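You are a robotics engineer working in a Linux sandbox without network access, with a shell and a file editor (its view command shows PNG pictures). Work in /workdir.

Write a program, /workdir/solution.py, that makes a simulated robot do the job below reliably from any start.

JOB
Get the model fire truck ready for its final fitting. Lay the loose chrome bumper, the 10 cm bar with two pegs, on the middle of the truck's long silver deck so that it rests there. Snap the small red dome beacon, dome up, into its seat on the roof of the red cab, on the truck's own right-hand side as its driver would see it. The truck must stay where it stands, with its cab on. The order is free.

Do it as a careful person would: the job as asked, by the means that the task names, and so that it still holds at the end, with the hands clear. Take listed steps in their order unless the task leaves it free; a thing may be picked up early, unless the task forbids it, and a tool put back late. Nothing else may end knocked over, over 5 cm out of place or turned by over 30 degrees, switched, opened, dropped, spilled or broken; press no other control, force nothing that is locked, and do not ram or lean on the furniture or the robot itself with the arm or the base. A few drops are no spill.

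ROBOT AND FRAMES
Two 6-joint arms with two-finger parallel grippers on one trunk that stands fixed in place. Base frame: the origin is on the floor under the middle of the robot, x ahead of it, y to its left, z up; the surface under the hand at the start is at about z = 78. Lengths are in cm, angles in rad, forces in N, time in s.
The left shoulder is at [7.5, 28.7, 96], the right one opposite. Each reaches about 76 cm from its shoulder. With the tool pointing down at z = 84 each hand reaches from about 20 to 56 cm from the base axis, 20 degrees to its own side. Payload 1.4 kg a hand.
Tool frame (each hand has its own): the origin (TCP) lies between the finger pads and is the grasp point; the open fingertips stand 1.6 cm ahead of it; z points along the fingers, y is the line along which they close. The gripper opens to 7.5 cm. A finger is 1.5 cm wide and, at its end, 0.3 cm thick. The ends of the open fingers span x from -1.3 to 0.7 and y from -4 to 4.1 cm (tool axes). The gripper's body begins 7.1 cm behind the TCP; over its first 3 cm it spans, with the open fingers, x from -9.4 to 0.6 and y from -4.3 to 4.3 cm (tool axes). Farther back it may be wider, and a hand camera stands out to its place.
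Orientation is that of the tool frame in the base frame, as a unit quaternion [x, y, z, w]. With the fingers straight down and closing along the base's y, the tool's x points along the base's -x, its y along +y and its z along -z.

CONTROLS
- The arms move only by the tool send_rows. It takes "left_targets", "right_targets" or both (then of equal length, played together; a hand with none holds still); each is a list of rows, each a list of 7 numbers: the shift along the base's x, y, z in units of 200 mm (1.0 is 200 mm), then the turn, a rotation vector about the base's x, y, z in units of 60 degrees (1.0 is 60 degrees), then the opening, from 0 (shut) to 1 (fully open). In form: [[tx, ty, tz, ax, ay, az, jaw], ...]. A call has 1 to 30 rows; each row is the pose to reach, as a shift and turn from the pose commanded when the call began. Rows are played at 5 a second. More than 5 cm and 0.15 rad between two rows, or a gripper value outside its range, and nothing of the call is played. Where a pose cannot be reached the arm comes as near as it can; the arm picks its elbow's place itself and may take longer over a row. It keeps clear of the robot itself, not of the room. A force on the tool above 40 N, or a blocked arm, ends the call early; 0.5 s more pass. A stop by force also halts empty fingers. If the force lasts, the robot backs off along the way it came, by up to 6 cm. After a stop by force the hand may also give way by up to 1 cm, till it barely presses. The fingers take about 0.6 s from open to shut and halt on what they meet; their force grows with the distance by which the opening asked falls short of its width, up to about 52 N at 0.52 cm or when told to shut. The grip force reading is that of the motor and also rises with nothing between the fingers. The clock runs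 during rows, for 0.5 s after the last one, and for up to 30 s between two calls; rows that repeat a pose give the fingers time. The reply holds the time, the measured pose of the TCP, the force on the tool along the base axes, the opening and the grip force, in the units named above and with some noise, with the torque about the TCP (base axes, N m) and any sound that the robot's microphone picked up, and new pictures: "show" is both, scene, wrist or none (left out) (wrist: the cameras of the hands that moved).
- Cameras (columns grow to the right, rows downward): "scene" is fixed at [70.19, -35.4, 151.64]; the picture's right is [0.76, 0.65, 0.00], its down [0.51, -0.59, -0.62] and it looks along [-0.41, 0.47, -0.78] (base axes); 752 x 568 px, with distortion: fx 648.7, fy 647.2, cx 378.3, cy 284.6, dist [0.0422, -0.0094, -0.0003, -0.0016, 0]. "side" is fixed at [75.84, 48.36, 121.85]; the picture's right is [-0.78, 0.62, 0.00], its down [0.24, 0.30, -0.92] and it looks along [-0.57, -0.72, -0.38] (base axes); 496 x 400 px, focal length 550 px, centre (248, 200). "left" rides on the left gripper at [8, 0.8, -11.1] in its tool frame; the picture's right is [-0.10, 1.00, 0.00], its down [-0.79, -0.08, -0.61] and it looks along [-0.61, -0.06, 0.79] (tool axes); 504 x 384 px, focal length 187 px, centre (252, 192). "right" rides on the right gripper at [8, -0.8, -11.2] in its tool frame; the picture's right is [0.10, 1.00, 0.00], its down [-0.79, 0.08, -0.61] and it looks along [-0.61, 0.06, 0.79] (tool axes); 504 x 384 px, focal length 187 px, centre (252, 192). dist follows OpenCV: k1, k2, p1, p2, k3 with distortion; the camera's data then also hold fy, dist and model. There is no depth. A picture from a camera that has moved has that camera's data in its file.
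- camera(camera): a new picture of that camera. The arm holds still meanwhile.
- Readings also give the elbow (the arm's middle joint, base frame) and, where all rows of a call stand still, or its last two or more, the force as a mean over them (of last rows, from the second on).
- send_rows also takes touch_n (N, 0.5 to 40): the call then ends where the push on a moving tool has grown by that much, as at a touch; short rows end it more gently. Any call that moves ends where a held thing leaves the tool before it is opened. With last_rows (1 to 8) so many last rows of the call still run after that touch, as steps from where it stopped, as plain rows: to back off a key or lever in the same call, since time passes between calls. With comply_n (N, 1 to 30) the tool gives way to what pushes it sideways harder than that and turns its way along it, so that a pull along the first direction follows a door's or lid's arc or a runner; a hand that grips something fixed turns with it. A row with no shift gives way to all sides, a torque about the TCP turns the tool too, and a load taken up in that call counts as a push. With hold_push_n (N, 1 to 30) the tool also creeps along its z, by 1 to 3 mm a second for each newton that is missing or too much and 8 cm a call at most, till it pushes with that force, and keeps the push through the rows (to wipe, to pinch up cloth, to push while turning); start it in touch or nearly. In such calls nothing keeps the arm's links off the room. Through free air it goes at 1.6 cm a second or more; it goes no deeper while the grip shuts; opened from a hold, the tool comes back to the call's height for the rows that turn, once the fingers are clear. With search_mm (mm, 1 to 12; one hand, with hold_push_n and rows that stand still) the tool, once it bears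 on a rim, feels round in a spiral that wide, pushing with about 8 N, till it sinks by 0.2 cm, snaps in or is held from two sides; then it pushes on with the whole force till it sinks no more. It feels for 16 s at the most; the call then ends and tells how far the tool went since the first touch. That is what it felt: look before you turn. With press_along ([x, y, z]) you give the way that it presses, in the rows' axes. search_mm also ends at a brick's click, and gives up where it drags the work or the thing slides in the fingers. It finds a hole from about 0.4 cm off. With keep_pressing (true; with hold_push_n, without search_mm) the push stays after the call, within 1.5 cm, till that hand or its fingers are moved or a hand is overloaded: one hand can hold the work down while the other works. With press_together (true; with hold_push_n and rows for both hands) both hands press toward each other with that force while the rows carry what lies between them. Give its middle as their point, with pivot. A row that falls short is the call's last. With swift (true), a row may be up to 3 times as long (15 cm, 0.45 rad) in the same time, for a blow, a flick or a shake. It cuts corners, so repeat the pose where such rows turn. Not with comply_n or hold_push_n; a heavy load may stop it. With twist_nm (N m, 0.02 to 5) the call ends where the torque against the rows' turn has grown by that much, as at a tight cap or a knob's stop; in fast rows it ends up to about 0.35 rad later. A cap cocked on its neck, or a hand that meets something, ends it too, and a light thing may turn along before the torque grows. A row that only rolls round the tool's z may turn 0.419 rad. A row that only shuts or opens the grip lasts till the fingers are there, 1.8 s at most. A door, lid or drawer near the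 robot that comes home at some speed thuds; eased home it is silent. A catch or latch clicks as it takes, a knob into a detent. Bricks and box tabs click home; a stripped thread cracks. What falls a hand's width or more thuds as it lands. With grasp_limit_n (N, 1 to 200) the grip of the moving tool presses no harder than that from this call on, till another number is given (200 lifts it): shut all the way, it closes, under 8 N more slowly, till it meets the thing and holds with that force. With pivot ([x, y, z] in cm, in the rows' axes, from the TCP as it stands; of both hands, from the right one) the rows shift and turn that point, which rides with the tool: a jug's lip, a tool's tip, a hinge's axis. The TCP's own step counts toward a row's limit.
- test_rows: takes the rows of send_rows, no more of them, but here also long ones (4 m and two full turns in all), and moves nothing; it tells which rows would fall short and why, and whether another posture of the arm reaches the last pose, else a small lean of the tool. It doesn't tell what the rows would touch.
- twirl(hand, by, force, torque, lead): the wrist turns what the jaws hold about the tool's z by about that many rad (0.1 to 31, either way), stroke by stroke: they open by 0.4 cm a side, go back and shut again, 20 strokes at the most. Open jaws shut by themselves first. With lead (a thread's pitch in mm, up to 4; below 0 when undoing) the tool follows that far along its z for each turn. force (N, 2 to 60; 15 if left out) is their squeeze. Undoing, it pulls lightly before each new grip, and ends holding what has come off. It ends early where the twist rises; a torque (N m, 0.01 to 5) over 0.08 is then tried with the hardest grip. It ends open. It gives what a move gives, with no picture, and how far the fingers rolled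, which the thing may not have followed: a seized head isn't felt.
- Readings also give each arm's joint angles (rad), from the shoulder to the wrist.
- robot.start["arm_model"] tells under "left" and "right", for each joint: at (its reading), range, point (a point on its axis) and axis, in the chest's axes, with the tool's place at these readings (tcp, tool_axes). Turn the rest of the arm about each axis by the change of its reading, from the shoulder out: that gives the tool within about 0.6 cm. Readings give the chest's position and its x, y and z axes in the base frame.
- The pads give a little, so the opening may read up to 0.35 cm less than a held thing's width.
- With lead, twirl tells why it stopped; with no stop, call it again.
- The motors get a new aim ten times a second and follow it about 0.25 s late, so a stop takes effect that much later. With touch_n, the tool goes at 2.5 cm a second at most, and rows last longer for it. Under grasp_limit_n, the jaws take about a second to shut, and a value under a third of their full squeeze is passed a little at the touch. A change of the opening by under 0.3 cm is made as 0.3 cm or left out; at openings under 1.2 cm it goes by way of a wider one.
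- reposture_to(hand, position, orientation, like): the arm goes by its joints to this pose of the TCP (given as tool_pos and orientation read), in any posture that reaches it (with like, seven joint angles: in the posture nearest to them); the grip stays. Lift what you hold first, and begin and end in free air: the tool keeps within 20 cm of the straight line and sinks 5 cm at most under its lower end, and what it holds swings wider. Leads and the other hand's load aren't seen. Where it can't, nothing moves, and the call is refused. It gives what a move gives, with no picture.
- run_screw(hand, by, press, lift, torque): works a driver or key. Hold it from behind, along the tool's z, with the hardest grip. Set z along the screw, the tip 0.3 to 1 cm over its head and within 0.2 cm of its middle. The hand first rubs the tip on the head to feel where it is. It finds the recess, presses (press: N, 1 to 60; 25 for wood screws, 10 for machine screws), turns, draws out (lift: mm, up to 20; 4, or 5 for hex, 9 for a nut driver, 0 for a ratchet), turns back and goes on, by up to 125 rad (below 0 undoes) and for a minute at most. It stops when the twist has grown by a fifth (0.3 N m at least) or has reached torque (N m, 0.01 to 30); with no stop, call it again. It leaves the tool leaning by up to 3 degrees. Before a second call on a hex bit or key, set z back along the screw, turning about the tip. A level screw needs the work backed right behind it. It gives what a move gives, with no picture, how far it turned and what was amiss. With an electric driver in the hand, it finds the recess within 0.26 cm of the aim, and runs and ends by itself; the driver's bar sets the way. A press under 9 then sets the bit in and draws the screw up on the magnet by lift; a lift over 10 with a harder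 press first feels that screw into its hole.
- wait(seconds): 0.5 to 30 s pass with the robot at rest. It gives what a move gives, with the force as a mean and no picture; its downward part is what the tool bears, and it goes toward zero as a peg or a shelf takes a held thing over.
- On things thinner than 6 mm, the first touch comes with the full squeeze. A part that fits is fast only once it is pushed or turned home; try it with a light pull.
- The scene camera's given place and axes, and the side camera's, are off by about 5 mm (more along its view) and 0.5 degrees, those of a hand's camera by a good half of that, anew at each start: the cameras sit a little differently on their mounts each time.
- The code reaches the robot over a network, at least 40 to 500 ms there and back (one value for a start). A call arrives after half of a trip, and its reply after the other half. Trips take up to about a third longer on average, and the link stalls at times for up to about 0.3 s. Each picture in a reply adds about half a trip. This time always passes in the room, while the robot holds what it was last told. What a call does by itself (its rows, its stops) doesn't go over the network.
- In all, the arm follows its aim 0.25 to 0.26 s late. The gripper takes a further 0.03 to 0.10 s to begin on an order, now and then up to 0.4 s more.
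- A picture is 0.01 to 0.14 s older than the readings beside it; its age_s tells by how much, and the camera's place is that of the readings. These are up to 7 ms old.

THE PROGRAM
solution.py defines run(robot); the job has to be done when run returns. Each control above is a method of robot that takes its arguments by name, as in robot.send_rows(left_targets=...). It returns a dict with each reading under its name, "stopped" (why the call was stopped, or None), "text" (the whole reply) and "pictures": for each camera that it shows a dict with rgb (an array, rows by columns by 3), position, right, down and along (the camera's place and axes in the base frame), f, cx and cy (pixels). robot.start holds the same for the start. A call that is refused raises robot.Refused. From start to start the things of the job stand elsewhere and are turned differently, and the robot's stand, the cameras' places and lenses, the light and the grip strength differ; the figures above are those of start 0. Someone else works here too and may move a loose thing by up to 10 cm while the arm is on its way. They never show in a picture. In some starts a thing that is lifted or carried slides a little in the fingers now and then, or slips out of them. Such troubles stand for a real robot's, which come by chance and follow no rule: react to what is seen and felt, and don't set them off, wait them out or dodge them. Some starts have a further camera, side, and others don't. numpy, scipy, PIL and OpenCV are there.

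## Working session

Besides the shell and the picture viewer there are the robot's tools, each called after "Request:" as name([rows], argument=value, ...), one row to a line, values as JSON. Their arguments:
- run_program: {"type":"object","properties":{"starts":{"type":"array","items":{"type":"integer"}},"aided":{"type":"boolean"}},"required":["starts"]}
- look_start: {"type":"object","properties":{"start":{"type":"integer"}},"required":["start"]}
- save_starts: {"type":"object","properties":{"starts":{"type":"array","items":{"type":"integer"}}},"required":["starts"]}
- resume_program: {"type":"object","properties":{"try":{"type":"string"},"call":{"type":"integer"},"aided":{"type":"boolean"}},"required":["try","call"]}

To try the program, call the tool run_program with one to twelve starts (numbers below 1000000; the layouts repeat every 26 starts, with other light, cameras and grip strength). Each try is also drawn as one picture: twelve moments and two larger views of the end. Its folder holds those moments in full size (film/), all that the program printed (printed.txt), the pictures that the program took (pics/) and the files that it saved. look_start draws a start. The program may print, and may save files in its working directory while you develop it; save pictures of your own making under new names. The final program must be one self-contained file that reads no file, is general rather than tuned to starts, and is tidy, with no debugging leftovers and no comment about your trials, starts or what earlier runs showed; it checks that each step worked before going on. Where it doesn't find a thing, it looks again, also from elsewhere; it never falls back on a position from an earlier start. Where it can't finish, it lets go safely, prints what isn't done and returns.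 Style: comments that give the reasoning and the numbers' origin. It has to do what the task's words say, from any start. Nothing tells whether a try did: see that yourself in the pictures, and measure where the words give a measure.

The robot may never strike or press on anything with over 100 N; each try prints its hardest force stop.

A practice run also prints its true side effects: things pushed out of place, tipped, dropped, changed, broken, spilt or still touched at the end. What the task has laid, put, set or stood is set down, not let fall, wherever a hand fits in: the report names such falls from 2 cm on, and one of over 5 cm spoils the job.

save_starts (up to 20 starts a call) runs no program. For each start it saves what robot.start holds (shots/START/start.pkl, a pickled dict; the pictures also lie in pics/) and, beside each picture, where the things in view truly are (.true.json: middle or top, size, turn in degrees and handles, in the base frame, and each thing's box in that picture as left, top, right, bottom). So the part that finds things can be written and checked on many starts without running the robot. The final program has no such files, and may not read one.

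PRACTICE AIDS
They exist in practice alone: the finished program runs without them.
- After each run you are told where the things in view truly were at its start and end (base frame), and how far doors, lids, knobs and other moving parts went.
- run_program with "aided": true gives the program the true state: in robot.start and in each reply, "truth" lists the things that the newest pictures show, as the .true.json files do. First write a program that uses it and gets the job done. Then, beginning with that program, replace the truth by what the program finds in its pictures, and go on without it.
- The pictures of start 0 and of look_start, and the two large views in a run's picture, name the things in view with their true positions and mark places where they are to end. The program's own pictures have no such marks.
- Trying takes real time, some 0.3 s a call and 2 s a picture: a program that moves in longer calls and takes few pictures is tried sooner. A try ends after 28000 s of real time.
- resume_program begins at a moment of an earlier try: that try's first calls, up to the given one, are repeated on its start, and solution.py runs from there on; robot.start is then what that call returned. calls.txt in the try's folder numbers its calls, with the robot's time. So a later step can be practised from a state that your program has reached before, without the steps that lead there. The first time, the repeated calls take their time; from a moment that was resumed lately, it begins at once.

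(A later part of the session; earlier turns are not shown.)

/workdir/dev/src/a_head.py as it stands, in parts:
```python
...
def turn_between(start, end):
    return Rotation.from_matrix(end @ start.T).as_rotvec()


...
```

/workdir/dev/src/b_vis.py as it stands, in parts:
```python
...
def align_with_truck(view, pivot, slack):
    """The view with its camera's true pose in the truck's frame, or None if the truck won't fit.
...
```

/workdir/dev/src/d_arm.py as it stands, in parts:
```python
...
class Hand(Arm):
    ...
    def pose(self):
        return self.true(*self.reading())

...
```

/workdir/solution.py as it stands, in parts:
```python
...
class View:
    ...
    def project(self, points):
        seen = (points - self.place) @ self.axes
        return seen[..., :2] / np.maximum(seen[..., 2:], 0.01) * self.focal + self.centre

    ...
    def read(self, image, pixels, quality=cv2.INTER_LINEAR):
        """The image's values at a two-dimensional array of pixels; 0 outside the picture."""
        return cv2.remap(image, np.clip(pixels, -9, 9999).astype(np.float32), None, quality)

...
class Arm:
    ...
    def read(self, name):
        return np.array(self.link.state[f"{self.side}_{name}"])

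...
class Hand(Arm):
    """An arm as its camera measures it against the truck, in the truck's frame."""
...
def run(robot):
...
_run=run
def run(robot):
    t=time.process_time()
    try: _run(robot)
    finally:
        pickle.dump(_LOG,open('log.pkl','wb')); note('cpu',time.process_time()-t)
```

```bash
cd /workdir/dev/src; cat e_job.py z_dev.py; cat ../mk.sh ../sh.py
```

```text
# ---------------------------------------------------------------- the job

ROOF_MIDDLE = np.array([0.0, 0.0, 87.0])
BAR_GRIP_Z = 0.2    # the fingertips' height over the bumper's underside: 0.75 cm of the bar is held
BAR_GRIP_X = 0.05   # the middle of the fingers' end edge
STRADDLE = 2.8      # the opening with which the fingers come down beside a part
HOVER = 4.5         # the height from which a hand has its last wide look, 2 cm over the bumper's lamps
DOME_GRIP_Z = 0.55  # ... over the peg's end: on the dome's straight part, and off the roof once seated


def note(*words):
    pass


def lowest_tip(R, opening):
    """The height of the fingers' lowest corner over the TCP (below 0)."""
    return min(R[2] @ [x, side * opening / 2, TIP_Z] for x in TIP_X for side in (-1, 1))


def over(place, R, grip_x, height, opening):
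    """The TCP's place that puts the point grip_x of the fingers' end edge straight above place,
    with their lowest corner at that height over it."""
    p = place - R @ [grip_x, 0, TIP_Z]
    return np.r_[p[:2], place[2] + height - lowest_tip(R, opening)]


class Job:
    def __init__(self, robot):
        self.link = Link(robot)
        self.hands = [Hand(self.link, side) for side in ("left", "right")]
        self.fixed = [name for name in ("side", "scene") if name in robot.start["pictures"]]
        self.first_views = [View(robot.start["pictures"][side]) for side in ("left", "right")]

    # -------- finding the way about

    def survey(self):
        """Fold both arms back, which frees the view, and find the truck."""
        for hand in self.hands:
            hand.follow(hand.between([hand.joints(), hand.parking()]), FULL_OPEN)
        # The fixed cameras' places are the better known; the hands' first pictures are the reserve.
        for view in itertools.chain((self.link.view(name) for name in self.fixed), self.first_views):
            _, origin, yaw = find_truck(view)
            fitted = self.align_fixed(view.inside(turn(UP * yaw), origin))
            if fitted is not None:
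                axes = view.axes @ fitted.axes.T
                frame = turn(UP * np.arctan2(axes[1, 0], axes[0, 0]))
                roof = view.on_level(fitted.project(ROOF_MIDDLE), ROOF_MIDDLE[2])
                for hand in self.hands:
                    hand.frame, hand.origin = frame, roof - ROOF_MIDDLE
                note("truck", hand.origin, np.degrees(np.arctan2(axes[1, 0], axes[0, 0])))
                return
        raise Trouble("the truck is not to be seen")

    @staticmethod
    def align_fixed(view):
        # The truck may be some cm and degrees off, the camera's own tilt only about 0.5 degrees.
        return align_with_truck(view, ROOF_MIDDLE, np.array([1.5, 1.5, 0.4, 0.008, 0.008, 0.06]))

    def fixed_views(self):
        """New pictures of the fixed cameras, in the truck's frame."""
        for name in reversed(self.fixed):
            view = self.link.view(name).inside(self.hands[0].frame, self.hands[0].origin)
            yield self.align_fixed(view) or view

    def park(self, hand):
        if np.abs(hand.joints() - hand.parking()).max() > 0.2:
            hand.travel(hand.parking())

    def take_turn(self, hand):
        for other in self.hands:
            if other is not hand:
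                self.park(other)

    def lookout(self, hand, place):
        """Look down on the truck and on place from above, and take the hand's bearings anew."""
        self.take_turn(hand)
        # Looking slantwise along the truck shows the roof and the whole deck.
        y = np.clip(place[1], -22, 0)
        yaw = -40 if y > -8 else hand.bearing(place) / 2
        for x, z in ((3, 94), (0, 96), (-4, 94)):
            p = np.array([x, y, z])
            choices = (hand.solve(p, attitude(yaw, pitch), 0.05) for pitch in range(5, 41, 5))
            q = next((q for q in choices if q is not None), None)
            if q is not None:
                hand.travel(q, FULL_OPEN)
                hand.look()
                if hand.sight_fingers(0.3):
                    view = hand.sight_truck(afresh=True)
                    note("lookout", hand, view is not None)
                    if view is not None:
                        return view
        raise Trouble(f"the {hand.side} hand's camera can't make out the truck")

    @staticmethod
    def home_in(hand, aim, measure, tolerance, tries, openings=None):
        """Slide in again and again, correcting the aim, till the error that measure() gives (cm, in
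        the truck's frame) passes tolerance(error). Gives the aim and whether it passed."""
        for count in range(tries):
            hand.slide_in(aim, openings=openings)
            error = measure()
            note("  home_in", error)
            if tolerance(error):
                return aim, True
            # Later errors are mostly chance, which should not be followed in full.
            aim = hand.moved(aim, error * (0.85 if count < 2 or length(error) > 0.3 else 0.45))
        return aim, False

    # -------- taking a part

    @staticmethod
    def choose(hand, place, grip_x, choices):
        """Of the (cost, yaw, pitch, roll) choices for taking a part at place, the best that is in
        reach, with extra cost for coming near the truck or stretching the elbow; or None."""
        best = None
        for cost, *angles in sorted(choices):
            if best is not None and cost >= best[0]:
                break
            R = attitude(*angles)
            p = over(place, R, grip_x(angles[1]), 0, STRADDLE)
            gap = min(hand.clearance(p + z * UP, R, STRADDLE, table=False) for z in (0, 2, HOVER))
            q = hand.solve(p, R, 0.06) if gap > 0.3 else None
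            if q is not None:
                cost += 25 * max(0, 1.7 - gap) + 40 * max(0, 0.6 - q[2])
                best = min(best or (np.inf,), (cost, *angles))
        return best

    def feel_table(self, hand, aim):
        """From aim, with the fingers astride a part, go down till they meet the table. The camera
        gives its height only to some millimetres, and a grip needs it to one.
        Gives the aim at which the fingers just touch."""
        def height():
            p, R = hand.pose()
            return p[2] + lowest_tip(R, hand.opening) - TABLE

        start = height()
        for below in (0.6, 1.0, 1.4):
            hand.slide_in(hand.moved(aim, -(start + below) * UP))
            level = height()
            note("touch", hand, below, level)
            if level + below > 0.4:  # held up by more than friction could; that is about 3 N
                hand.offset = hand.offset - level * UP
                return hand.moved(aim, (level - start) * UP)
        raise Trouble("the fingers don't meet the table")

    # -------- the bumper

    def seek_bumper(self):
        for view in self.fixed_views():
            score, place, yaw = find_bumper(view, np.array([10.0, -18.0]), 34, TABLE)
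            note("seek bumper", score, place, np.degrees(yaw))
            if score > 0.32:
                return place, yaw
        raise Trouble("the bumper is not to be seen")

    def sight_bumper(self, view, near, reach, level=TABLE):
        score, place, yaw = find_bumper(view, near, reach, level)
        found = measure_bumper(view, place, yaw) if score > 0.2 else None
        note("sight bumper", score, found)
        return found

    def plan_bumper(self, hand, place, yaw):
        """The most upright way to take the bar across its middle that also lets the hand lay it
        along the deck. Rolling lifts one pad off the low bar, so it costs the most."""
        pitches = [pitch for pitch in range(-20, 41, 5) if self.plan_deck(hand, pitch) is not None]
        return self.choose(hand, place, lambda pitch: BAR_GRIP_X, [
            (abs(pitch) + 3 * abs(roll), np.degrees(yaw) + quarter, pitch, roll)
            for pitch in pitches for roll in range(-25, 26, 5) for quarter in (-90, 90)])

    @staticmethod
    def plan_deck(hand, pitch):
        for yaw in sorted((-90, 90), key=lambda yaw: abs(yaw - hand.bearing(DECK_MIDDLE))):
            if hand.solve(DECK_MIDDLE + 3 * UP, attitude(yaw, pitch), 0.05) is not None:
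                return attitude(yaw, pitch)
        return None

    def take_bumper(self):
        """Gives the hand that holds it, the hand's pitch, and the bumper's axes and origin in the tool's frame."""
        place, yaw = self.seek_bumper()
        plans = [(plan[0] + (hand.side == "left"), hand) for hand in self.hands if (plan := self.plan_bumper(hand, place, yaw))]
        if not plans:
            raise Trouble("the bumper is out of reach")
        hand = min(plans, key=lambda plan: plan[0])[1]
        view = self.lookout(hand, place)
        score, *found = find_bumper(view, place, 12, TABLE)
        note("lookout bumper", score, found)
        if score > 0.32:
            place, yaw = measure_bumper(view, *found) or found
        for _ in range(4):  # till it is found where it was expected
            plan = self.plan_bumper(hand, place, yaw)
            note("plan", hand.side, plan)
            if plan is None:
                raise Trouble("the bumper is out of reach")
            R = attitude(*plan[1:])
            hand.travel(hand.moved(hand.solve(over(place, R, BAR_GRIP_X, 0, STRADDLE), R), HOVER * UP), STRADDLE)
            found = self.sight_bumper(hand.look(), place, 12)
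            if found is None:
                raise Trouble("the bumper is not where it was")
            (was, was_yaw), (place, yaw) = (place, yaw), found
            if length(place - was) < 1.5 and abs(np.sin(yaw - was_yaw)) < 0.07:
                break

        def error(height):
            nonlocal place
            found = measure_bumper(hand.look(), place, yaw)
            note("  track bumper", found)
            place = found[0] if found else place
            p, now = hand.pose()
            return over(place - 0.15 * turn(UP * yaw)[:, 0], now, BAR_GRIP_X, height, STRADDLE) - p

        aim = hand.moved(hand.joints(), error(1.7))
        aim, there = self.home_in(hand, aim, lambda: error(1.7), lambda e: length(e[:2]) < 0.2 and abs(e[2]) < 0.4, 6)
        height = BAR_GRIP_Z - 0.015 * abs(plan[3])
        aim = hand.moved(self.feel_table(hand, aim), height * UP)
        aim, there = self.home_in(hand, aim, lambda: error(height), lambda e: length(e[:2]) < 0.25 and abs(e[2]) < 0.15, 6)
        p, R = hand.pose()
        pegs = np.sign(turn(UP * yaw)[:, 0] @ R[:, 1])
        held = R.T @ (place - p) * [1, 0, 1]
        hand.set_opening(0, 3)
        note("closed", hand.read("gripper_width"), held, pegs)
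        hand.rise(3)
        hand.look()
        note("lifted bumper", hand.read("gripper_width"))
        if not 1.1 < hand.read("gripper_width") < 2.0:
            hand.set_opening(STRADDLE)
            raise Trouble("the bumper is not in the fingers")
        hand.load = np.array([[*(held + R.T @ turn(UP * yaw) @ [0, y, 1]), 1] for y in (-4, 0, 4)])
        return hand, plan[2], held, pegs

    def lay_bumper(self):
        hand, pitch, held, pegs = self.take_bumper()
        R = self.plan_deck(hand, pitch)
        # The whole of it, pegs included, is to lie in the middle, a little away from the step.
        place = DECK_MIDDLE + [0.3, 0, 0] - pegs * R[:, 1] * (PEG_END - BAR_WIDTH / 2) / 2
        goal = place - R @ held
        aim = hand.solve(goal + 1.0 * UP, R, 0)
        hand.travel(hand.moved(aim, 1.5 * UP))
        note("carried", hand.read("gripper_width"))

        def error(height):
            hand.look()
            note("sight bumper", hand.sight_truck(afresh=False) is not None, hand)
            return goal + height * UP - hand.pose()[0]

        aim, _ = self.home_in(hand, aim, lambda: error(1.0), lambda e: length(e) < 0.3, 4)
        hand.slide_in(hand.moved(aim, -1.3 * UP))
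        note("down bumper", error(0), hand.read("gripper_width"))
        hand.send([hand.aim] * 4, np.linspace(1.4, 2.4, 4))
        hand.load = np.zeros((0, 4))
        hand.rise(4)
        view = hand.look()
        note("final", self.sight_bumper(view, DECK_MIDDLE, 6, DECK_Z))

    # -------- the beacon

    def seek_beacon(self):
        for view in self.fixed_views():
            found = find_beacons(view, np.array([10.0, -10.0, 0]), 32)
            note("seek beacon", found[:2])
            if found and found[0][0] > 0.13:
                return found[0][1]
        raise Trouble("the beacon is not to be seen")

    @staticmethod
    def dome_grip_x(pitch):
        """A leaning pad reaches lowest at one corner, so the dome is taken nearer to that."""
        return np.clip(0.2 + pitch / 100, -0.2, 0.5)

    @staticmethod
    def plan_seat(hand, pitch):
        """Best is the view from the front left, with the roof and the deck beside the fingers."""
        for yaw in sorted(range(-120, 121, 10), key=lambda yaw: abs(yaw + 40)):
            R = attitude(yaw, pitch)
            p = over(SEAT, R, 0.2, 0, 1)
            if hand.solve(p, R, 0.1) is not None and hand.solve(p + 2 * UP, R) is not None:
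                return R
        return None

    def plan_beacon(self, hand, dome):
        """The most upright way to take the beacon that also reaches the seat. The pads must stand
        plumb, since the dome lines up with them, and the less the hand turns afterwards the better."""
        pitches = [pitch for pitch in range(-15, 51, 5) if self.plan_seat(hand, pitch) is not None]
        return self.choose(hand, dome - DOME_Z * UP, self.dome_grip_x, [
            (abs(pitch - 4) + abs(yaw + 40) / 10, yaw, pitch, 0) for pitch in pitches for yaw in range(-180, 180, 5)])

    def take_beacon(self):
        dome = self.seek_beacon()
        hand = next((hand for hand in self.hands if self.plan_beacon(hand, dome)), None)
        if hand is None:
            raise Trouble("the beacon is out of reach")
        found = find_beacons(self.lookout(hand, dome), dome, 12)
        if found and found[0][0] > 0.13:
            dome = found[0][1]
        for _ in range(4):  # till it is found where it was expected
            plan = self.plan_beacon(hand, dome)
            note("plan", hand.side, plan, dome)
            if plan is None:
                raise Trouble("the beacon is out of reach")
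            R, grip_x = attitude(*plan[1:]), self.dome_grip_x(plan[2])
            hand.travel(hand.moved(hand.solve(over(dome - DOME_Z * UP, R, grip_x, 0, STRADDLE), R), HOVER * UP), STRADDLE)
            found = find_beacons(hand.look(), dome, 12)
            note("hover", found[:2])
            if not found or found[0][0] < 0.2:
                raise Trouble("the beacon is not where it was")
            was, dome = dome, found[0][1]
            if length(dome - was) < 1.5:
                break

        def error(height):
            nonlocal dome
            hand.look()
            hand.sight_fingers(0.05)
            view = hand.placed()
            pixel = measure_dome(view, dome, 1.0)
            if pixel is None:
                raise Trouble("the beacon is not where it was")
            dome = view.on_level(pixel, TABLE + DOME_Z)
            p, now = hand.pose()
            return over(dome - DOME_Z * UP, now, grip_x, height, DOME_WIDTH) - p

        aim = hand.moved(hand.joints(), error(2.0))
        aim, _ = self.home_in(hand, aim, lambda: error(2.0), lambda e: length(e[:2]) < 0.25 and abs(e[2]) < 0.4, 6)
        aim = hand.moved(self.feel_table(hand, aim), DOME_GRIP_Z * UP)
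        aim, _ = self.home_in(hand, aim, lambda: error(DOME_GRIP_Z), lambda e: length(e) < 0.25, 6)
        aim, there = self.home_in(hand, aim, lambda: error(DOME_GRIP_Z), lambda e: (
            abs(e @ R[:, 1]) < 0.04 and abs(e[2]) < 0.08 and length(e[:2]) < 0.15), 25, (2.6, 1.6))
        if not there:
            raise Trouble("the fingers won't centre on the beacon")
        p, now = hand.pose()
        held = now.T @ (dome - p) * [1, 0, 1]
        note("before close", hand, held)
        hand.set_opening(0)
        hand.look()
        note("closed", hand, hand.read("gripper_width"))
        hand.rise(3)
        hand.look()
        note("lifted", hand, hand.read("gripper_width"))
        pixel = measure_dome(hand.own, held, 0.6)
        if pixel is None or not 0.4 < hand.read("gripper_width") < 1.1:
            hand.set_opening(3)
            raise Trouble("the beacon is not in the fingers")
        up, ray = R[2], hand.own.ray(pixel)
        held = hand.own.place + ray * ((held - hand.own.place) @ up) / (ray @ up)
        note("held", held)
        return hand, plan[2], held - DOME_Z * up

    def seat_beacon(self):
        hand, pitch, foot = self.take_beacon()
        R = self.plan_seat(hand, pitch)
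        aim = hand.solve(SEAT + 0.5 * UP - R @ foot, R, 0)
        hand.travel(hand.moved(aim, 2 * UP))
        hand.look()
        note("over seat", hand.sight_truck(afresh=False) is not None, hand, hand.read("gripper_width"))
        aim = hand.solve(SEAT + 0.5 * UP - R @ foot, R, 0)

        def error(height):
            hand.look()
            if hand.sight_truck(afresh=False) is None:
                raise Trouble("the roof can't be made out")
            p, now = hand.pose()
            note("  seat", hand)
            return SEAT + height * UP - (p + now @ foot)

        aim, _ = self.home_in(hand, aim, lambda: error(0.5), lambda e: length(e[:2]) < 0.12 and abs(e[2]) < 0.3, 8)
        free = hand.reading()[0][2]  # the height that this aim gives in free air
        drop = 1.1
        tried = np.zeros(3)
        for count in range(30):
            heard = hand.slide_in(hand.moved(aim, -drop * UP), 1.5)
            push = hand.reading()[0][2] - (free - drop)
            miss = error(0)
            note("peck", count, miss, push, heard, hand.read("gripper_width"))
            if "snap" in heard:
                break
            drop += 0.7 * (0.7 - push)
            radius, angle = 0.13 * np.sqrt(count), 2.4 * count
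            next_try = radius * np.array([np.cos(angle), np.sin(angle), 0])
            aim = hand.moved(aim, next_try - tried + 0.5 * (miss + tried) * [1, 1, 0])
            tried = next_try
        else:
            raise Trouble("the beacon doesn't snap in")
        hand.send([hand.aim] * 4, np.linspace(0.5, 2.0, 4))
        hand.rise(4)
        hand.look()
        note("released", hand)


def run(robot):
    job = Job(robot)
    job.survey()
    for step in (job.lay_bumper, job.seat_beacon):
        try:
            step()
        except Trouble as trouble:
            print("NOT DONE", step.__name__, trouble)
            for hand in job.hands:
                hand.set_opening(3)
                hand.rise(3)
    for hand in job.hands:
        job.park(hand)


# ---- dev wrapper
import sys, pickle, time
sys.path.insert(0,'/workdir/dev')
import geo
np.set_printoptions(precision=2,suppress=True,linewidth=200,legacy='1.25')
_LOG=[]; _S={}
_call=Link.call
def _dev_call(self,control,**kw):
    r=_call(self,control,**kw); _S['link']=self
    pics={k:dict(v,rgb=cv2.imencode('.png',v['rgb'])[1]) for k,v in r.get('pictures',{}).items()} if SAVE else {}
    _LOG.append((control,dict({k:v for k,v in self.state.items() if k!='arm_model'},pictures=pics)))
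    for t in r.get('truth',None) or []: _S[t['name']]=dict(t,n=len(_LOG))
    for l in r['text'].split('\n'):
        if l.startswith('heard') or (l and not l.startswith(('left','right','chest','time_s','picture')) and control=='send_rows'): print('   #%d'%len(_LOG),l[:150])
    return r
Link.call=_dev_call
SAVE=True
def _truth(name):
    t,c=_S.get(name),_S.get('truck cab')
    if not t or not c: return ''
    return '%s%s t%d y%d%s'%(name.split()[-1][:2],np.array(t['centre'])-[*c['centre'][:2],0],t['tilt'],t['yaw'],'' if t['n']==len(_LOG) else '(old)')
def note(*w):
    def f(x):
        if isinstance(x,Hand): return '<%s dp%s dR%s %s>'%(x.side[0],x.offset,np.degrees(Rotation.from_matrix(x.twist).as_rotvec()).round(1),_truth('roof beacon'))
        if isinstance(x,(float,np.floating)): return '%.2f'%x
        if isinstance(x,(tuple,list)): return '('+' '.join(f(y) for y in x)+')'
        return str(x)
    with open('notes.txt','a') as o: print('#%d'%len(_LOG),*map(f,w),_truth('chrome bumper') if 'bumper' in str(w[0]) or w[0] in('final',) else '',file=o)
_run=run
def run(robot):
    t=time.process_time()
    try: _run(robot)
    finally:
        pickle.dump(_LOG,open('log.pkl','wb')); note('cpu',time.process_time()-t)
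#!/bin/sh
cd /workdir/dev/src; cat a_head.py b_vis.py c_find.py d_arm.py e_job.py z_dev.py $1 > /workdir/solution.py
# usage: sh.py run n[:crop] ...   crop: f(ull) z(oom at tips) m(edium)
import sys,pickle,cv2,numpy as np,glob
run=glob.glob('/workdir/runs/'+sys.argv[1]+'*')[0]; L=pickle.load(open(run+'/log.pkl','rb')); ims=[]
for a in sys.argv[2:]:
    n,k=(a.split(':')+['f'])[:2]; p=list(L[int(n)-1][1]['pictures'].values())[0]; im=cv2.imdecode(p['rgb'],1)
    if k=='z': im=im[140:200,215:295]
    if k=='m': im=im[95:230,165:345]
    im=cv2.resize(im,(400,300),interpolation=cv2.INTER_CUBIC if k!='f' else cv2.INTER_AREA); ims.append(cv2.putText(im,n,(3,15),0,.5,(255,255,0)))
while len(ims)%3 and len(ims)>3: ims.append(ims[0]*0)
cv2.imwrite('/workdir/dev/m.png',np.vstack([np.hstack(ims[i:i+3]) for i in range(0,len(ims),3)])[...,::-1])
```

```bash
cd /workdir/runs; cat 034_start0/notes.txt | cut -c1-220; ls 034_start0
```

```text
#3 truck [39.68  4.27  0.  ] 0.06 
#4 seek bumper 0.86 [ 11.79 -15.74  78.  ] 106.00 bu[ 11.4 -14.9  79.4] t2 y105
#6 lookout <r dp[-0.35 -1.2  -0.06] dR[-1.6  1.6  1.1] be[12.  -2.8 78.6] t0 y-90> True 
#6 lookout bumper 0.73 ([ 12.04 -15.87  78.  ] 1.82) bu[ 11.4 -14.9  79.4] t2 y105
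#6 plan right (5 15.41 5 0) 
#8 sight bumper 0.92 ([ 11.98 -15.83  78.  ] 1.83) bu[ 11.4 -14.9  79.4] t2 y105
#9   track bumper ([ 11.98 -15.83  78.  ] 1.83) bu[ 11.4 -14.9  79.4] t2 y105
#11   track bumper ([ 11.84 -15.7   78.  ] 1.84) bu[ 11.4 -14.9  79.4] t2 y105
#11   home_in [0.36 0.15 0.15] 
#13   track bumper ([ 11.89 -15.64  78.  ] 1.84) bu[ 11.4 -14.9  79.4] t2 y105
#13   home_in [0.04 0.   0.01] 
#14 touch <r dp[-0.35 -1.2  -0.06] dR[-1.6  1.6  1.1] be[12.  -2.8 78.6] t0 y-90> 0.60 0.14 
#16   track bumper ([ 11.8  -15.63  78.  ] 1.82) bu[ 11.5 -14.9  79.4] t2 y104
#16   home_in [0.18 0.16 0.09] 
#17 closed 1.41 [-0.16  0.    1.77] 1.00 
#19 lifted bumper 1.41 bu[ 11.3 -14.9  82.6] t4 y106
#20 carried 1.41 
#22 sight bumper False <r dp[-0.35 -1.2  -0.2 ] dR[-1.6  1.6  1.1] be[12.  -2.8 78.6] t0 y-90> bu[  0.5 -18.6  86.4] t5 y-179
#22   home_in [ 0.09 -0.14 -0.14] 
#24 sight bumper False <r dp[-0.35 -1.2  -0.2 ] dR[-1.6  1.6  1.1] be[12.  -2.6 78.6] t0 y-90> bu[  0.5 -18.5  85.4] t5 y-179
#24 down bumper [ 0.11 -0.   -0.12] 1.41 bu[  0.5 -18.5  85.4] t5 y-179
#27 sight bumper 0.59 ([  1.21 -18.55  83.8 ] 3.14) bu[  0.4 -18.5  85. ] t0 y-180
#27 final ([  1.21 -18.55  83.8 ] 3.14) bu[  0.4 -18.5  85. ] t0 y-180
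#28 seek beacon ((0.30 [12.5 -2.3 78.8]) (0.08 [18.6 16.  78.8])) 
#31 lookout <l dp[-0.66 -0.34  0.04] dR[ 0.7 -2.1  0.4] be[12.  -2.6 78.6] t0 y-90> True 
#31 plan left (17.15 -50 20 0) [12.5 -2.5 78.8] 
#33 hover ((0.33 [11.9 -2.5 78.8])) 
#36   home_in [-0.2  -0.17 -0.12] 
#38   home_in [0.05 0.04 0.21] 
#39 touch <l dp[-0.66 -0.34  0.04] dR[ 0.7 -2.1  0.4] be[12.  -2.6 78.6] t0 y-90> 0.60 0.28 
#41   home_in [0.01 0.19 0.06] 
#43   home_in [-0.    0.27 -0.14] 
#45   home_in [0.09 0.19 0.3 ] 
#47   home_in [-0.02 -0.15 -0.21] 
#49   home_in [-0.08 -0.14  0.04] 
#51   home_in [-0.22 -0.03 -0.14] 
#53   home_in [-0.04 -0.02 -0.03] 
#55   home_in [ 0.16 -0.11  0.04] 
#57   home_in [-0.01 -0.04 -0.07] 
#57 before close <l dp[-0.66 -0.34 -0.24] dR[ 0.7 -2.1  0.4] be[12.  -2.6 78.6] t0 y-90> [ 0.34 -0.    1.5 ] 
#59 closed <l dp[-0.66 -0.34 -0.24] dR[ 0.7 -2.1  0.4] be[12.1 -2.6 78.6] t5 y-89> 0.59 
#61 lifted <l dp[-0.66 -0.34 -0.24] dR[ 0.7 -2.1  0.4] be[12.1 -2.6 81.3] t5 y-88> 0.59 
#61 held [0.45 0.04 1.46] 
#63 over seat True <l dp[-0.5  -0.16  0.12] dR[ 0.7 -2.1  0.4] be[ 3.   0.1 90.9] t5 y-80> 0.59 
#65   seat <l dp[-0.49 -0.16  0.08] dR[ 0.7 -2.1  0.4] be[ 3.1  0.1 88.1] t5 y-79> 
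#65   home_in [-0.11 -0.05  0.05] 
#67   seat <l dp[-0.44 -0.11  0.07] dR[ 0.7 -2.1  0.4] be[ 2.9  0.1 87.9] t5 y-79> 
#67   home_in [ 0.04 -0.11  0.31] 
#69   seat <l dp[-0.44 -0.1   0.07] dR[ 0.7 -2.1  0.4] be[ 2.9 -0.1 88.2] t5 y-79> 
#69   home_in [-0.01  0.07 -0.02] 
#71   seat <l dp[-0.5  -0.14  0.1 ] dR[ 0.7 -2.1  0.4] be[ 2.9 -0.1 87.8] t5 y-79> 
#71 peck 0 [ 0.08  0.17 -0.17] 0.72  0.59 
#73   seat <l dp[-0.5  -0.16  0.1 ] dR[ 0.7 -2.1  0.4] be[ 2.8 -0.1 87.8] t5 y-79> 
#73 peck 1 [ 0.11  0.11 -0.16] 0.69  0.59 
#75   seat <l dp[-0.65 -0.12  0.11] dR[ 0.7 -2.1  0.4] be[ 2.8  0.1 87.9] t4 y-80> 
#75 peck 2 [ 0.19 -0.05 -0.19] 0.73  0.59 
#77   seat <l dp[-0.53 -0.11  0.11] dR[ 0.7 -2.1  0.4] be[ 3.  -0.1 87.8] t5 y-80> 
#77 peck 3 [-0.1   0.17 -0.12] 0.64  0.59 
#79   seat <l dp[-0.6  -0.17  0.14] dR[ 0.7 -2.1  0.4] be[ 3.   0.1 87.8] t5 y-80> 
#79 peck 4 [-0.06 -0.12 -0.17] 0.70  0.59 
#81   seat <l dp[-0.54 -0.13  0.12] dR[ 0.7 -2.1  0.4] be[ 2.8  0.  87.9] t5 y-79> 
#81 peck 5 [ 0.13  0.02 -0.19] 0.74  0.59 
#83   seat <l dp[-0.57 -0.23  0.11] dR[ 0.7 -2.1  0.4] be[ 3.2 -0.2 87.7] t5 y-80> 
#83 peck 6 [-0.37  0.27 -0.01] 0.54  0.59 
#85   seat <l dp[-0.59 -0.13  0.11] dR[ 0.7 -2.1  0.4] be[ 2.6  0.4 87.9] t4 y-80> 
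#85 peck 7 [ 0.37 -0.3  -0.23] 0.87  0.59 
#87   seat <l dp[-0.55 -0.1   0.13] dR[ 0.7 -2.1  0.4] be[ 2.8 -0.1 87.9] t4 y-80> 
#87 peck 8 [ 0.18  0.11 -0.19] 0.69  0.59 
#89   seat <l dp[-0.62 -0.23  0.11] dR[ 0.7 -2.1  0.4] be[ 3.3  0.  87.7] t5 y-80> 
#89 peck 9 [-0.39 -0.05 -0.  ] 0.53  0.59 
#91   seat <l dp[-0.54 -0.08  0.14] dR[ 0.7 -2.1  0.4] be[ 2.6  0.4 87.9] t5 y-80> 
#91 peck 10 [ 0.35 -0.32 -0.24] 0.86  0.59 
#93   seat <l dp[-0.52 -0.11  0.1 ] dR[ 0.7 -2.1  0.4] be[ 3.3 -0.3 87.7] t5 y-80> 
#93 peck 11 [-0.39  0.4  -0.02] 0.57  0.59 
#95   seat <l dp[-0.68  0.06  0.08] dR[ 0.7 -2.1  0.4] be[ 2.9  0.5 87.9] t5 y-80> 
#95 peck 12 [ 0.1  -0.6  -0.16] 0.82  0.59 
#97   seat <l dp[-0.6  -0.12  0.11] dR[ 0.7 -2.1  0.4] be[ 2.3 -0.3 87.9] t4 y-80> 
#97 peck 13 [ 0.53  0.26 -0.29] 0.84  0.59 
#99   seat <l dp[-0.62 -0.17  0.18] dR[ 0.7 -2.1  0.4] be[ 3.4 -0.2 87.6] t5 y-80> 
#99 peck 14 [-0.57  0.18 -0.01] 0.39  0.59 
#101   seat <l dp[-0.63 -0.17  0.17] dR[ 0.7 -2.1  0.4] be[ 2.3  0.4 87.9] t4 y-81> 
#101 peck 15 [ 0.61 -0.36 -0.3 ] 0.91  0.59 
#103   seat <l dp[-0.61 -0.14  0.14] dR[ 0.7 -2.1  0.4] be[ 2.9 -0.5 87.8] t5 y-81> 
#103 peck 16 [ 0.04  0.48 -0.19] 0.68  0.59 
#105   seat <l dp[-0.65 -0.25  0.12] dR[ 0.7 -2.1  0.4] be[ 3.4  0.2 87.6] t5 y-81> 
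#105 peck 17 [-0.48 -0.08  0.04] 0.48  0.59 
#107   seat <l dp[-0.49 -0.03  0.15] dR[ 0.7 -2.1  0.4] be[ 2.6  0.3 87.9] t5 y-81> 
#107 peck 18 [ 0.31 -0.31 -0.26] 0.90  0.59 
#109   seat <l dp[-0.45 -0.09  0.13] dR[ 0.7 -2.1  0.4] be[ 3.4 -0.3 87.6] t5 y-81> 
#109 peck 19 [-0.5   0.39  0.03] 0.50  0.59 
#111   seat <l dp[-0.54 -0.07  0.14] dR[ 0.7 -2.1  0.4] be[ 2.8  0.5 87.9] t5 y-81> 
#111 peck 20 [ 0.09 -0.51 -0.23] 0.89  0.59 
#113   seat <l dp[-0.51 -0.    0.11] dR[ 0.7 -2.1  0.4] be[ 2.5 -0.3 87.9] t4 y-81> 
#113 peck 21 [ 0.37  0.22 -0.26] 0.81  0.59 
#115   seat <l dp[-0.57 -0.03  0.1 ] dR[ 0.7 -2.1  0.4] be[ 3.5  0.  87.6] t5 y-81> 
#115 peck 22 [-0.59  0.06  0.1 ] 0.39  0.59 
#117   seat <l dp[-0.61  0.06  0.15] dR[ 0.7 -2.1  0.4] be[ 2.3  0.6 87.9] t5 y-81> 
#117 peck 23 [ 0.59 -0.52 -0.31] 0.97  0.59 
#119   seat <l dp[-0.58  0.03  0.12] dR[ 0.7 -2.1  0.4] be[ 2.9 -0.5 87.8] t5 y-81> 
#119 peck 24 [-0.06  0.54 -0.16] 0.66  0.59 
#121   seat <l dp[-0.6  -0.07  0.14] dR[ 0.7 -2.1  0.4] be[ 3.2  0.5 87.8] t4 y-81> 
#121 peck 25 [-0.26 -0.46 -0.11] 0.62  0.59 
#123   seat <l dp[-0.55  0.22  0.15] dR[ 0.7 -2.1  0.4] be[ 2.5  0.1 87.9] t4 y-81> 
#123 peck 26 [ 0.45 -0.09 -0.27] 0.83  0.59 
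#125   seat <l dp[-0.5   0.48  0.06] dR[ 0.7 -2.1  0.4] be[ 3.7  0.2 87.4] t4 y-81> 
#125 peck 27 [-0.8  -0.22  0.27] 0.29  0.59 
#127   seat <l dp[-0.58  0.71 -0.  ] dR[ 0.7 -2.1  0.4] be[ 2.7  0.7 87.9] t4 y-81> 
#127 peck 28 [ 0.29 -0.63 -0.1 ] 1.01  0.59 
#129   seat <l dp[-0.56  0.86  0.09] dR[ 0.7 -2.1  0.4] be[ 2.5  0.  87.9] t4 y-82> 
#129 peck 29 [ 0.42  0.17 -0.23] 0.83  0.59 
#134 cpu 9.51 
calls.txt
film
film.png
log.pkl
notes.txt
pics
printed.txt
solution.py
```

```bash
cd /workdir/dev; python3 sh.py 034_start0 63 63:m 63:z 85:m 85:z 91:z; cat ../runs/034_start0/printed.txt | cut -c1-200 | head -20; cat ../runs/033_start5/notes.txt | cut -c1-200 | tail -22
```

```text
NOT DONE seat_beacon the beacon doesn't snap in
   #130 heard: thud
#34 touch <l dp[ 0.27 -0.88  0.15] dR[-1.2 -2.5  1. ] be[12.  -2.8 78.6] t0 y-90> 2.60 0.79 0.20 
#36   home_in [-0.05  0.09 -0.28] 
#38   home_in [ 0.05 -0.04  0.18] 
#40   home_in [-0.05  0.02  0.13] 
#42   home_in [-0.03 -0.02 -0.06] 
#42 before close <l dp[ 0.27 -0.88 -0.05] dR[-1.2 -2.5  1. ] be[12.  -2.8 78.6] t0 y-90> [ 0.12 -0.    1.45] 
#44 closed <l dp[ 0.27 -0.88 -0.05] dR[-1.2 -2.5  1. ] be[12.  -2.8 78.6] t3 y-91> 0.74 
#46 lifted <l dp[ 0.27 -0.88 -0.05] dR[-1.2 -2.5  1. ] be[12.2 -2.8 82. ] t5 y-91> 0.74 
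#46 held [-0.11 -0.05  1.47] 
#48 over seat True <l dp[ 0.24 -0.95  0.15] dR[-1.2 -2.5  1. ] be[ 2.6  0.3 90.7] t3 y-51> 0.74 
#50   seat <l dp[ 0.32 -0.95  0.06] dR[-1.2 -2.5  1. ] be[ 2.4  0.6 88.4] t3 y-51> 
#50   home_in [ 0.11 -0.14  0.29] 
#52   seat <l dp[ 0.32 -0.91  0.07] dR[-1.2 -2.5  1. ] be[ 2.7  0.4 88.7] t3 y-51> 
#52   home_in [-0.07  0.05 -0.06] 
#54   seat <l dp[ 0.26 -0.95  0.1 ] dR[-1.2 -2.5  1. ] be[ 2.6  0.4 87.9] t3 y-51> 
#54 peck 0 [0.07 0.05 0.23]  0.74 
#56   seat <l dp[ 0.21 -1.09  0.09] dR[-1.2 -2.5  1. ] be[ 2.6  0.4 87.9] t3 y-51> 
#56 peck 1 [-0.03  0.14  0.26]  0.74 
#58   seat <l dp[ 0.36 -1.13  0.08] dR[-1.2 -2.5  1. ] be[ 2.6  0.4 87.8] t3 y-51> 
#58 peck 2 [0.08 0.08 0.4 ] heard: snap 0.74 
#61 released <l dp[ 0.36 -1.13  0.08] dR[-1.2 -2.5  1. ] be[ 2.6  0.4 87.7] t0 y-51> 
#62 cpu 6.85 
```

View /workdir/dev/m.png

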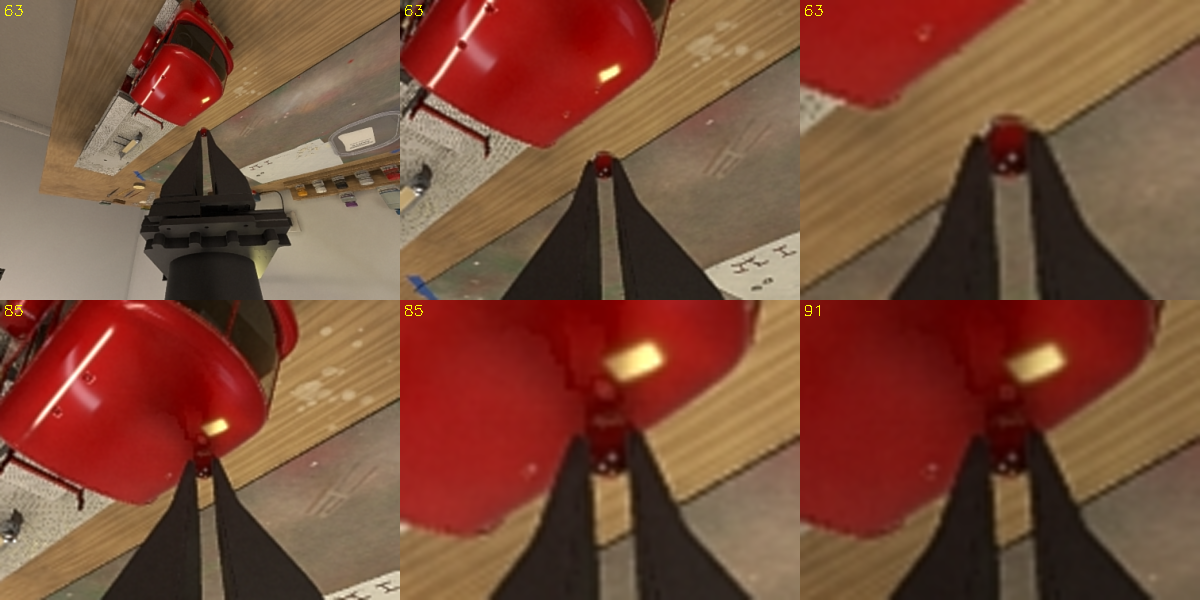

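```bash
cd /workdir/dev; cat geo.py | head -40; cat > replay.py <<'EOF'
# replay a logged run with its own solution.py; usage: from replay import *; m,robot=load('034_start0')
import pickle,glob,cv2,numpy as np,types,os,sys
sys.path.insert(0,'/workdir/dev')
import geo
class Fake:
    class Refused(Exception): pass
    def __init__(s,start,log): s.start,s.log,s.n=start,log,0
    def __getattr__(s,name):
        def f(**kw):
            c,st=s.log[s.n]; s.n+=1
            assert c==name,(c,name,s.n)
            r=dict(st); r['pictures']={k:dict(v,rgb=cv2.imdecode(v['rgb'],1)) for k,v in st['pictures'].items()}
            return r
        return f
def load(run,src=None):
    d='/workdir/runs/'+run; log=pickle.load(open(d+'/log.pkl','rb'))
    s=int(run.split('start')[1])
    start=pickle.load(open(d+'/start.pkl','rb')) if os.path.exists(d+'/start.pkl') else geo.start(s)
    m=types.ModuleType('m'); os.makedirs('/tmp/rp',exist_ok=True); os.chdir('/tmp/rp')
    exec(compile(open(src or d+'/solution.py').read(),'sol','exec'),m.__dict__)
    m.SAVE=False
    return m,Fake(start,log)
EOF
cat > r1.py <<'EOF'
from replay import *
m,robot=load(sys.argv[1])
sf=m.Hand.sight_fingers
def f(self,slack):
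    ok=sf(self,slack); v=self.own
    ray=(np.array([0,0,1.6])-v.place); ray/=np.linalg.norm(ray)
    print(robot.n,self.side,ok,'w%.2f'%self.read('gripper_width'),v.place,'depth %.2f'%np.linalg.norm(np.array([0,0,1.6])-v.place),v.project(np.array([0,0,1.6])))
    return ok
m.Hand.sight_fingers=f
try: m._run(robot)
except Exception as e: print('END',repr(e))
EOF
python3 r1.py 034_start0 | grep -v heard | head -40
```

```text
import pickle, json, glob, numpy as np, cv2
from scipy.spatial.transform import Rotation as Rot
from scipy.optimize import least_squares
np.set_printoptions(precision=2,suppress=True,linewidth=200)
class Cam:
    def __init__(s,d,shift=(0,0,0)):
        s.rgb=d['rgb']; s.p=np.array(d['position'],float)-np.array(shift,float)
        s.R=Rot.from_matrix(np.array([d['right'],d['down'],d['along']]).T).as_matrix()
        s.f=np.array([d['f'],d.get('fy',d['f'])]); s.c=np.array([d['cx'],d['cy']])-.5
        s.dist=np.array(d.get('dist',np.zeros(5)),float); s.p0=s.p.copy(); s.R0=s.R.copy()
    def proj(s,P,p=None,R=None):
        q=(np.asarray(P)-(s.p if p is None else p))@(s.R if R is None else R)
        z=np.maximum(q[...,2],1e-3); x=q[...,0]/z; y=q[...,1]/z
        if s.dist.any():
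            k1,k2,p1,p2,k3=s.dist; r2=np.minimum(x*x+y*y,1.5); g=1+r2*(k1+r2*(k2+r2*k3))
            x,y=x*g+2*p1*x*y+p2*(r2+2*x*x), y*g+p1*(r2+2*y*y)+2*p2*x*y
        return np.stack([x,y],-1)*s.f+s.c
    def ray(s,uv):
        uv=np.asarray(uv,float); K=np.array([[s.f[0],0,s.c[0]],[0,s.f[1],s.c[1]],[0,0,1]])
        n=cv2.undistortPoints(uv.reshape(-1,1,2),K,s.dist).reshape(uv.shape)
        d=np.concatenate([n,np.ones(n.shape[:-1]+(1,))],-1)@s.R.T
        return d/np.linalg.norm(d,axis=-1,keepdims=True)
    def onz(s,uv,z):
        d=s.ray(uv); return s.p+d*((z-s.p[2])/d[...,2])[...,None]
    def warp(s,P,img=None,interp=cv2.INTER_CUBIC):
        uv=s.proj(P).astype(np.float32); h,w=s.rgb.shape[:2]
        ok=(uv[...,0]>1)&(uv[...,0]<w-2)&(uv[...,1]>1)&(uv[...,1]<h-2)&(((P-s.p)@s.R[:,2])>0)
        return cv2.remap(s.rgb if img is None else img,uv[...,0],uv[...,1],interp),ok
def truth(s):
    T={}
    for f in glob.glob(f'/workdir/shots/{s}/pics/*.true.json'):
        for t in json.load(open(f))['things']: T[t['name']]=t
    return T
def origin(s):
    c=truth(s%26)['truck cab']['centre']; return np.array([round(c[0]/5)*5,round((c[1]-4.8)/5)*5+4.8,0])
def start(s): return pickle.load(open(f'/workdir/shots/{s}/start.pkl','rb'))
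X0,X1,Y0,Y1,RES=-9,45,-70,45,.1
GX,GY=np.meshgrid(np.arange(X0,X1,RES),np.arange(Y0,Y1,RES),indexing='ij')
GRID=np.stack([GX,GY,np.full_like(GX,78.)],-1)
def hp(im,a=1.0,b=8):
6 right True w7.51 [  8.11  -0.42 -11.46] depth 15.38 [246.93 172.32]
31 left True w7.51 [  8.22   0.41 -11.6 ] depth 15.55 [256.45 172.54]
34 left True w2.81 [  8.22   0.4  -11.61] depth 15.57 [256.4 172.5]
36 left True w2.81 [  8.23   0.41 -11.61] depth 15.57 [256.38 172.43]
38 left True w2.81 [  8.23   0.44 -11.58] depth 15.54 [256.43 172.51]
41 left True w2.81 [  8.2    0.37 -11.6 ] depth 15.54 [256.41 172.57]
43 left True w1.59 [  8.2    0.39 -11.58] depth 15.53 [256.37 172.36]
45 left True w1.59 [  8.18   0.42 -11.6 ] depth 15.53 [256.43 172.34]
47 left True w1.59 [  8.19   0.4  -11.55] depth 15.50 [256.39 172.4 ]
49 left True w1.59 [  8.17   0.44 -11.54] depth 15.48 [256.42 172.43]
51 left True w1.59 [  8.16   0.4  -11.51] depth 15.44 [256.4  172.42]
53 left True w1.59 [  8.17   0.39 -11.54] depth 15.48 [256.38 172.42]
55 left True w1.59 [  8.16   0.43 -11.51] depth 15.44 [256.45 172.49]
57 left True w1.59 [  8.12   0.43 -11.51] depth 15.42 [256.43 172.53]
NOT DONE seat_beacon the beacon doesn't snap in
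```

```bash
cd /workdir/dev; cat > r2.py <<'EOF'
from replay import *
m,robot=load(sys.argv[1]); lo,hi=int(sys.argv[2]),int(sys.argv[3])
lk=m.Hand.look
def f(self):
    v=lk(self)
    if lo<=robot.n<=hi:
        p,R=self.pose()
        fit=m.align_with_truck(v,p,np.array([0.6,.6,.5,.02,.02,.02]))
        if fit is None: print(robot.n,'no fit'); return v
        b=np.array(m._S['roof beacon']['centre'])-[*m._S['truck cab']['centre'][:2],0]
        ax=fit.axes@self.own.axes.T; tcp=fit.place-ax@self.own.place
        print(robot.n,'cam',fit.place,'tcp fit-pose',tcp-p,'dR',np.degrees(m.turn_between(R,ax)),'beacon',b,'dist %.2f'%np.linalg.norm(b-fit.place),'in tool',ax.T@(b-tcp),'cab',m._S['truck cab']['centre'],m._S['truck cab']['tilt'])
    return v
m.Hand.look=f
try: m._run(robot)
except Exception as e: print('END',repr(e))
EOF
python3 r2.py 034_start0 30 75 | grep -v heard | head -40;  python3 r2.py 033_start5 26 62 | grep -v heard | head -40
```

```text
31 cam [ -5.08   3.99 103.78] tcp fit-pose [-0.98 -0.54  0.43] dR [ 0.64 -0.83  0.42] beacon [12.  -2.6 78.6] dist 31.14 in tool [-4.7   6.59 16.74] cab [40.0, 4.6, 83.8] 0
33 cam [ 5.58  7.42 92.45] tcp fit-pose [0.3  0.19 0.01] dR [ 0.16  1.92 -0.21] beacon [12.  -2.6 78.6] dist 18.26 in tool [ 1.89 -1.15  5.43] cab [40.0, 4.6, 83.8] 0
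34 cam [ 5.58  7.42 92.45] tcp fit-pose [0.3  0.18 0.01] dR [ 0.19  1.93 -0.2 ] beacon [12.  -2.6 78.6] dist 18.26 in tool [ 1.89 -1.14  5.43] cab [40.0, 4.6, 83.8] 0
36 cam [ 5.19  6.95 90.08] tcp fit-pose [ 0.4   0.34 -0.06] dR [ 0.2   1.64 -0.08] beacon [12.  -2.6 78.6] dist 16.42 in tool [ 0.91 -0.44  3.04] cab [40.0, 4.6, 83.8] 0
38 cam [ 4.98  6.73 89.75] tcp fit-pose [ 0.39  0.34 -0.06] dR [ 0.04  1.61 -0.04] beacon [12.  -2.6 78.6] dist 16.15 in tool [ 0.8  -0.03  2.73] cab [40.0, 4.6, 83.8] 0
41 no fit
43 cam [ 4.96  6.62 89.  ] tcp fit-pose [0.29 0.22 0.15] dR [ 0.17  1.74 -0.19] beacon [12.  -2.6 78.6] dist 15.58 in tool [0.43 0.11 1.91] cab [40.0, 4.6, 83.8] 0
45 no fit
47 cam [ 4.92  6.74 88.91] tcp fit-pose [ 0.39 -0.22  0.31] dR [-1.18  0.61 -0.12] beacon [12.  -2.6 78.6] dist 15.61 in tool [0.63 0.06 2.08] cab [40.0, 4.6, 83.8] 0
49 no fit
51 cam [ 5.08  6.8  88.89] tcp fit-pose [0.39 0.11 0.27] dR [-0.51  0.98 -0.05] beacon [12.  -2.6 78.6] dist 15.56 in tool [ 0.5  -0.19  2.02] cab [40.0, 4.6, 83.8] 0
53 cam [ 4.98  6.96 88.99] tcp fit-pose [0.36 0.39 0.21] dR [ 0.13  1.84 -0.  ] beacon [12.  -2.6 78.6] dist 15.77 in tool [ 0.08 -0.13  1.97] cab [40.0, 4.6, 83.8] 0
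55 cam [ 4.86  6.98 88.89] tcp fit-pose [0.35 0.34 0.27] dR [ 0.06  1.47 -0.08] beacon [12.  -2.6 78.6] dist 15.77 in tool [ 0.02 -0.02  1.98] cab [40.0, 4.6, 83.8] 0
57 cam [ 4.93  6.93 89.  ] tcp fit-pose [0.34 0.38 0.26] dR [ 0.19  1.53 -0.07] beacon [12.  -2.6 78.6] dist 15.78 in tool [ 0.1  -0.18  2.06] cab [40.0, 4.6, 83.8] 0
59 cam [ 4.94  6.93 89.07] tcp fit-pose [0.34 0.38 0.33] dR [ 0.23  1.23 -0.11] beacon [12.1 -2.6 78.6] dist 15.87 in tool [ 0.11 -0.13  2.19] cab [40.0, 4.6, 83.8] 0
61 cam [ 4.75  7.03 91.66] tcp fit-pose [0.26 0.46 0.3 ] dR [-0.01  1.63 -0.02] beacon [12.1 -2.6 81.3] dist 15.94 in tool [ 0.05 -0.06  2.24] cab [40.0, 4.6, 83.8] 0
63 cam [ -5.89   8.54 100.79] tcp fit-pose [0.18 0.2  0.36] dR [-0.1   1.41 -0.02] beacon [ 3.   0.1 90.9] dist 15.75 in tool [ 0.12 -0.01  2.07] cab [40.0, 4.6, 83.8] 0
65 cam [-5.8   8.21 98.32] tcp fit-pose [ 0.02  0.   -0.05] dR [-0.06  1.34 -0.03] beacon [ 3.1  0.1 88.1] dist 15.79 in tool [0.1  0.05 2.09] cab [40.0, 4.6, 83.8] 0
67 cam [-5.94  8.19 98.16] tcp fit-pose [ 0.05  0.05 -0.03] dR [ 0.03  1.35 -0.01] beacon [ 2.9  0.1 87.9] dist 15.78 in tool [ 0.07 -0.03  2.04] cab [40.0, 4.6, 83.8] 0
69 cam [-5.88  8.07 98.44] tcp fit-pose [0.01 0.02 0.  ] dR [-0.01  1.35 -0.03] beacon [ 2.9 -0.1 88.2] dist 15.77 in tool [ 0.11 -0.08  2.08] cab [40.0, 4.6, 83.8] 0
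71 cam [-6.01  8.03 98.02] tcp fit-pose [-0.05 -0.03  0.03] dR [0.02 1.34 0.01] beacon [ 2.9 -0.1 87.8] dist 15.81 in tool [0.12 0.05 2.13] cab [40.0, 4.6, 83.8] 0
73 cam [-5.97  8.07 98.05] tcp fit-pose [ 0.   -0.02  0.  ] dR [-0.07  1.45 -0.06] beacon [ 2.8 -0.1 87.8] dist 15.77 in tool [ 0.13 -0.03  2.11] cab [40.0, 4.6, 83.8] 0
75 cam [-6.17  8.29 97.95] tcp fit-pose [-0.14  0.04 -0.  ] dR [-0.18  0.67 -0.01] beacon [ 2.8  0.1 87.9] dist 15.77 in tool [0.1  0.03 2.04] cab [40.1, 4.5, 83.8] 1
NOT DONE seat_beacon the beacon doesn't snap in
NOT DONE lay_bumper the bumper is not where it was
28 cam [ -3.41   3.05 104.13] tcp fit-pose [ 0.36 -0.8   0.19] dR [-1.12 -2.    1.04] beacon [12.  -2.8 78.6] dist 30.39 in tool [-4.29  5.9  16.18] cab [40.0, 14.8, 83.8] 0
30 cam [11.01  6.01 94.13] tcp fit-pose [-0.1  -0.3  -0.13] dR [ 0.06 -0.12 -1.17] beacon [12.  -2.8 78.6] dist 17.88 in tool [0.93 0.04 5.17] cab [40.0, 14.8, 83.8] 0
33 no fit
36 no fit
38 no fit
40 no fit
42 no fit
44 no fit
46 cam [11.23  6.32 93.68] tcp fit-pose [-0.15 -0.2   0.05] dR [-0.38 -0.24 -0.75] beacon [12.2 -2.8 82. ] dist 14.85 in tool [0.17 0.05 1.4 ] cab [40.0, 14.8, 83.8] 0
48 cam [ -3.94   7.09 102.54] tcp fit-pose [-0.03 -0.07  0.2 ] dR [ 0.11 -0.07 -0.3 ] beacon [ 2.6  0.3 90.7] dist 15.13 in tool [-0.16 -0.02  1.58] cab [40.0, 14.8, 83.8] 0
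50 cam [ -3.9    7.18 100.32] tcp fit-pose [ 0.08  0.01 -0.09] dR [ 0.08 -0.14 -0.25] beacon [ 2.4  0.6 88.4] dist 15.00 in tool [ 0.   -0.06  1.42] cab [40.0, 14.8, 83.8] 0
52 cam [ -3.74   7.09 100.62] tcp fit-pose [-0.    0.04  0.02] dR [ 0.16 -0.05 -0.19] beacon [ 2.7  0.4 88.7] dist 15.11 in tool [-0.1   0.    1.49] cab [40.0, 14.8, 83.8] 0
54 cam [-3.92  7.05 99.81] tcp fit-pose [-0.06 -0.04  0.03] dR [ 0.07 -0.52 -0.05] beacon [ 2.6  0.4 87.9] dist 15.12 in tool [-0.12  0.02  1.5 ] cab [40.0, 14.9, 83.8] 0
56 cam [-3.8   6.93 99.8 ] tcp fit-pose [-0.05 -0.14  0.  ] dR [ 0.13 -0.47  0.04] beacon [ 2.6  0.4 87.9] dist 15.01 in tool [0.01 0.03 1.46] cab [40.1, 15.0, 83.8] 0
58 cam [-3.78  7.04 99.7 ] tcp fit-pose [ 0.13 -0.04 -0.02] dR [ 0.1  -0.45 -0.28] beacon [ 2.6  0.4 87.8] dist 15.05 in tool [-0.11  0.05  1.42] cab [39.9, 15.0, 83.8] 0
61 cam [ -4.21   7.25 103.43] tcp fit-pose [-0.05 -0.04  0.02] dR [ 0.15 -0.14 -0.26] beacon [ 2.6  0.4 87.7] dist 18.46 in tool [ 0.04 -0.01  5.43] cab [40.0, 15.0, 83.8] 0
```

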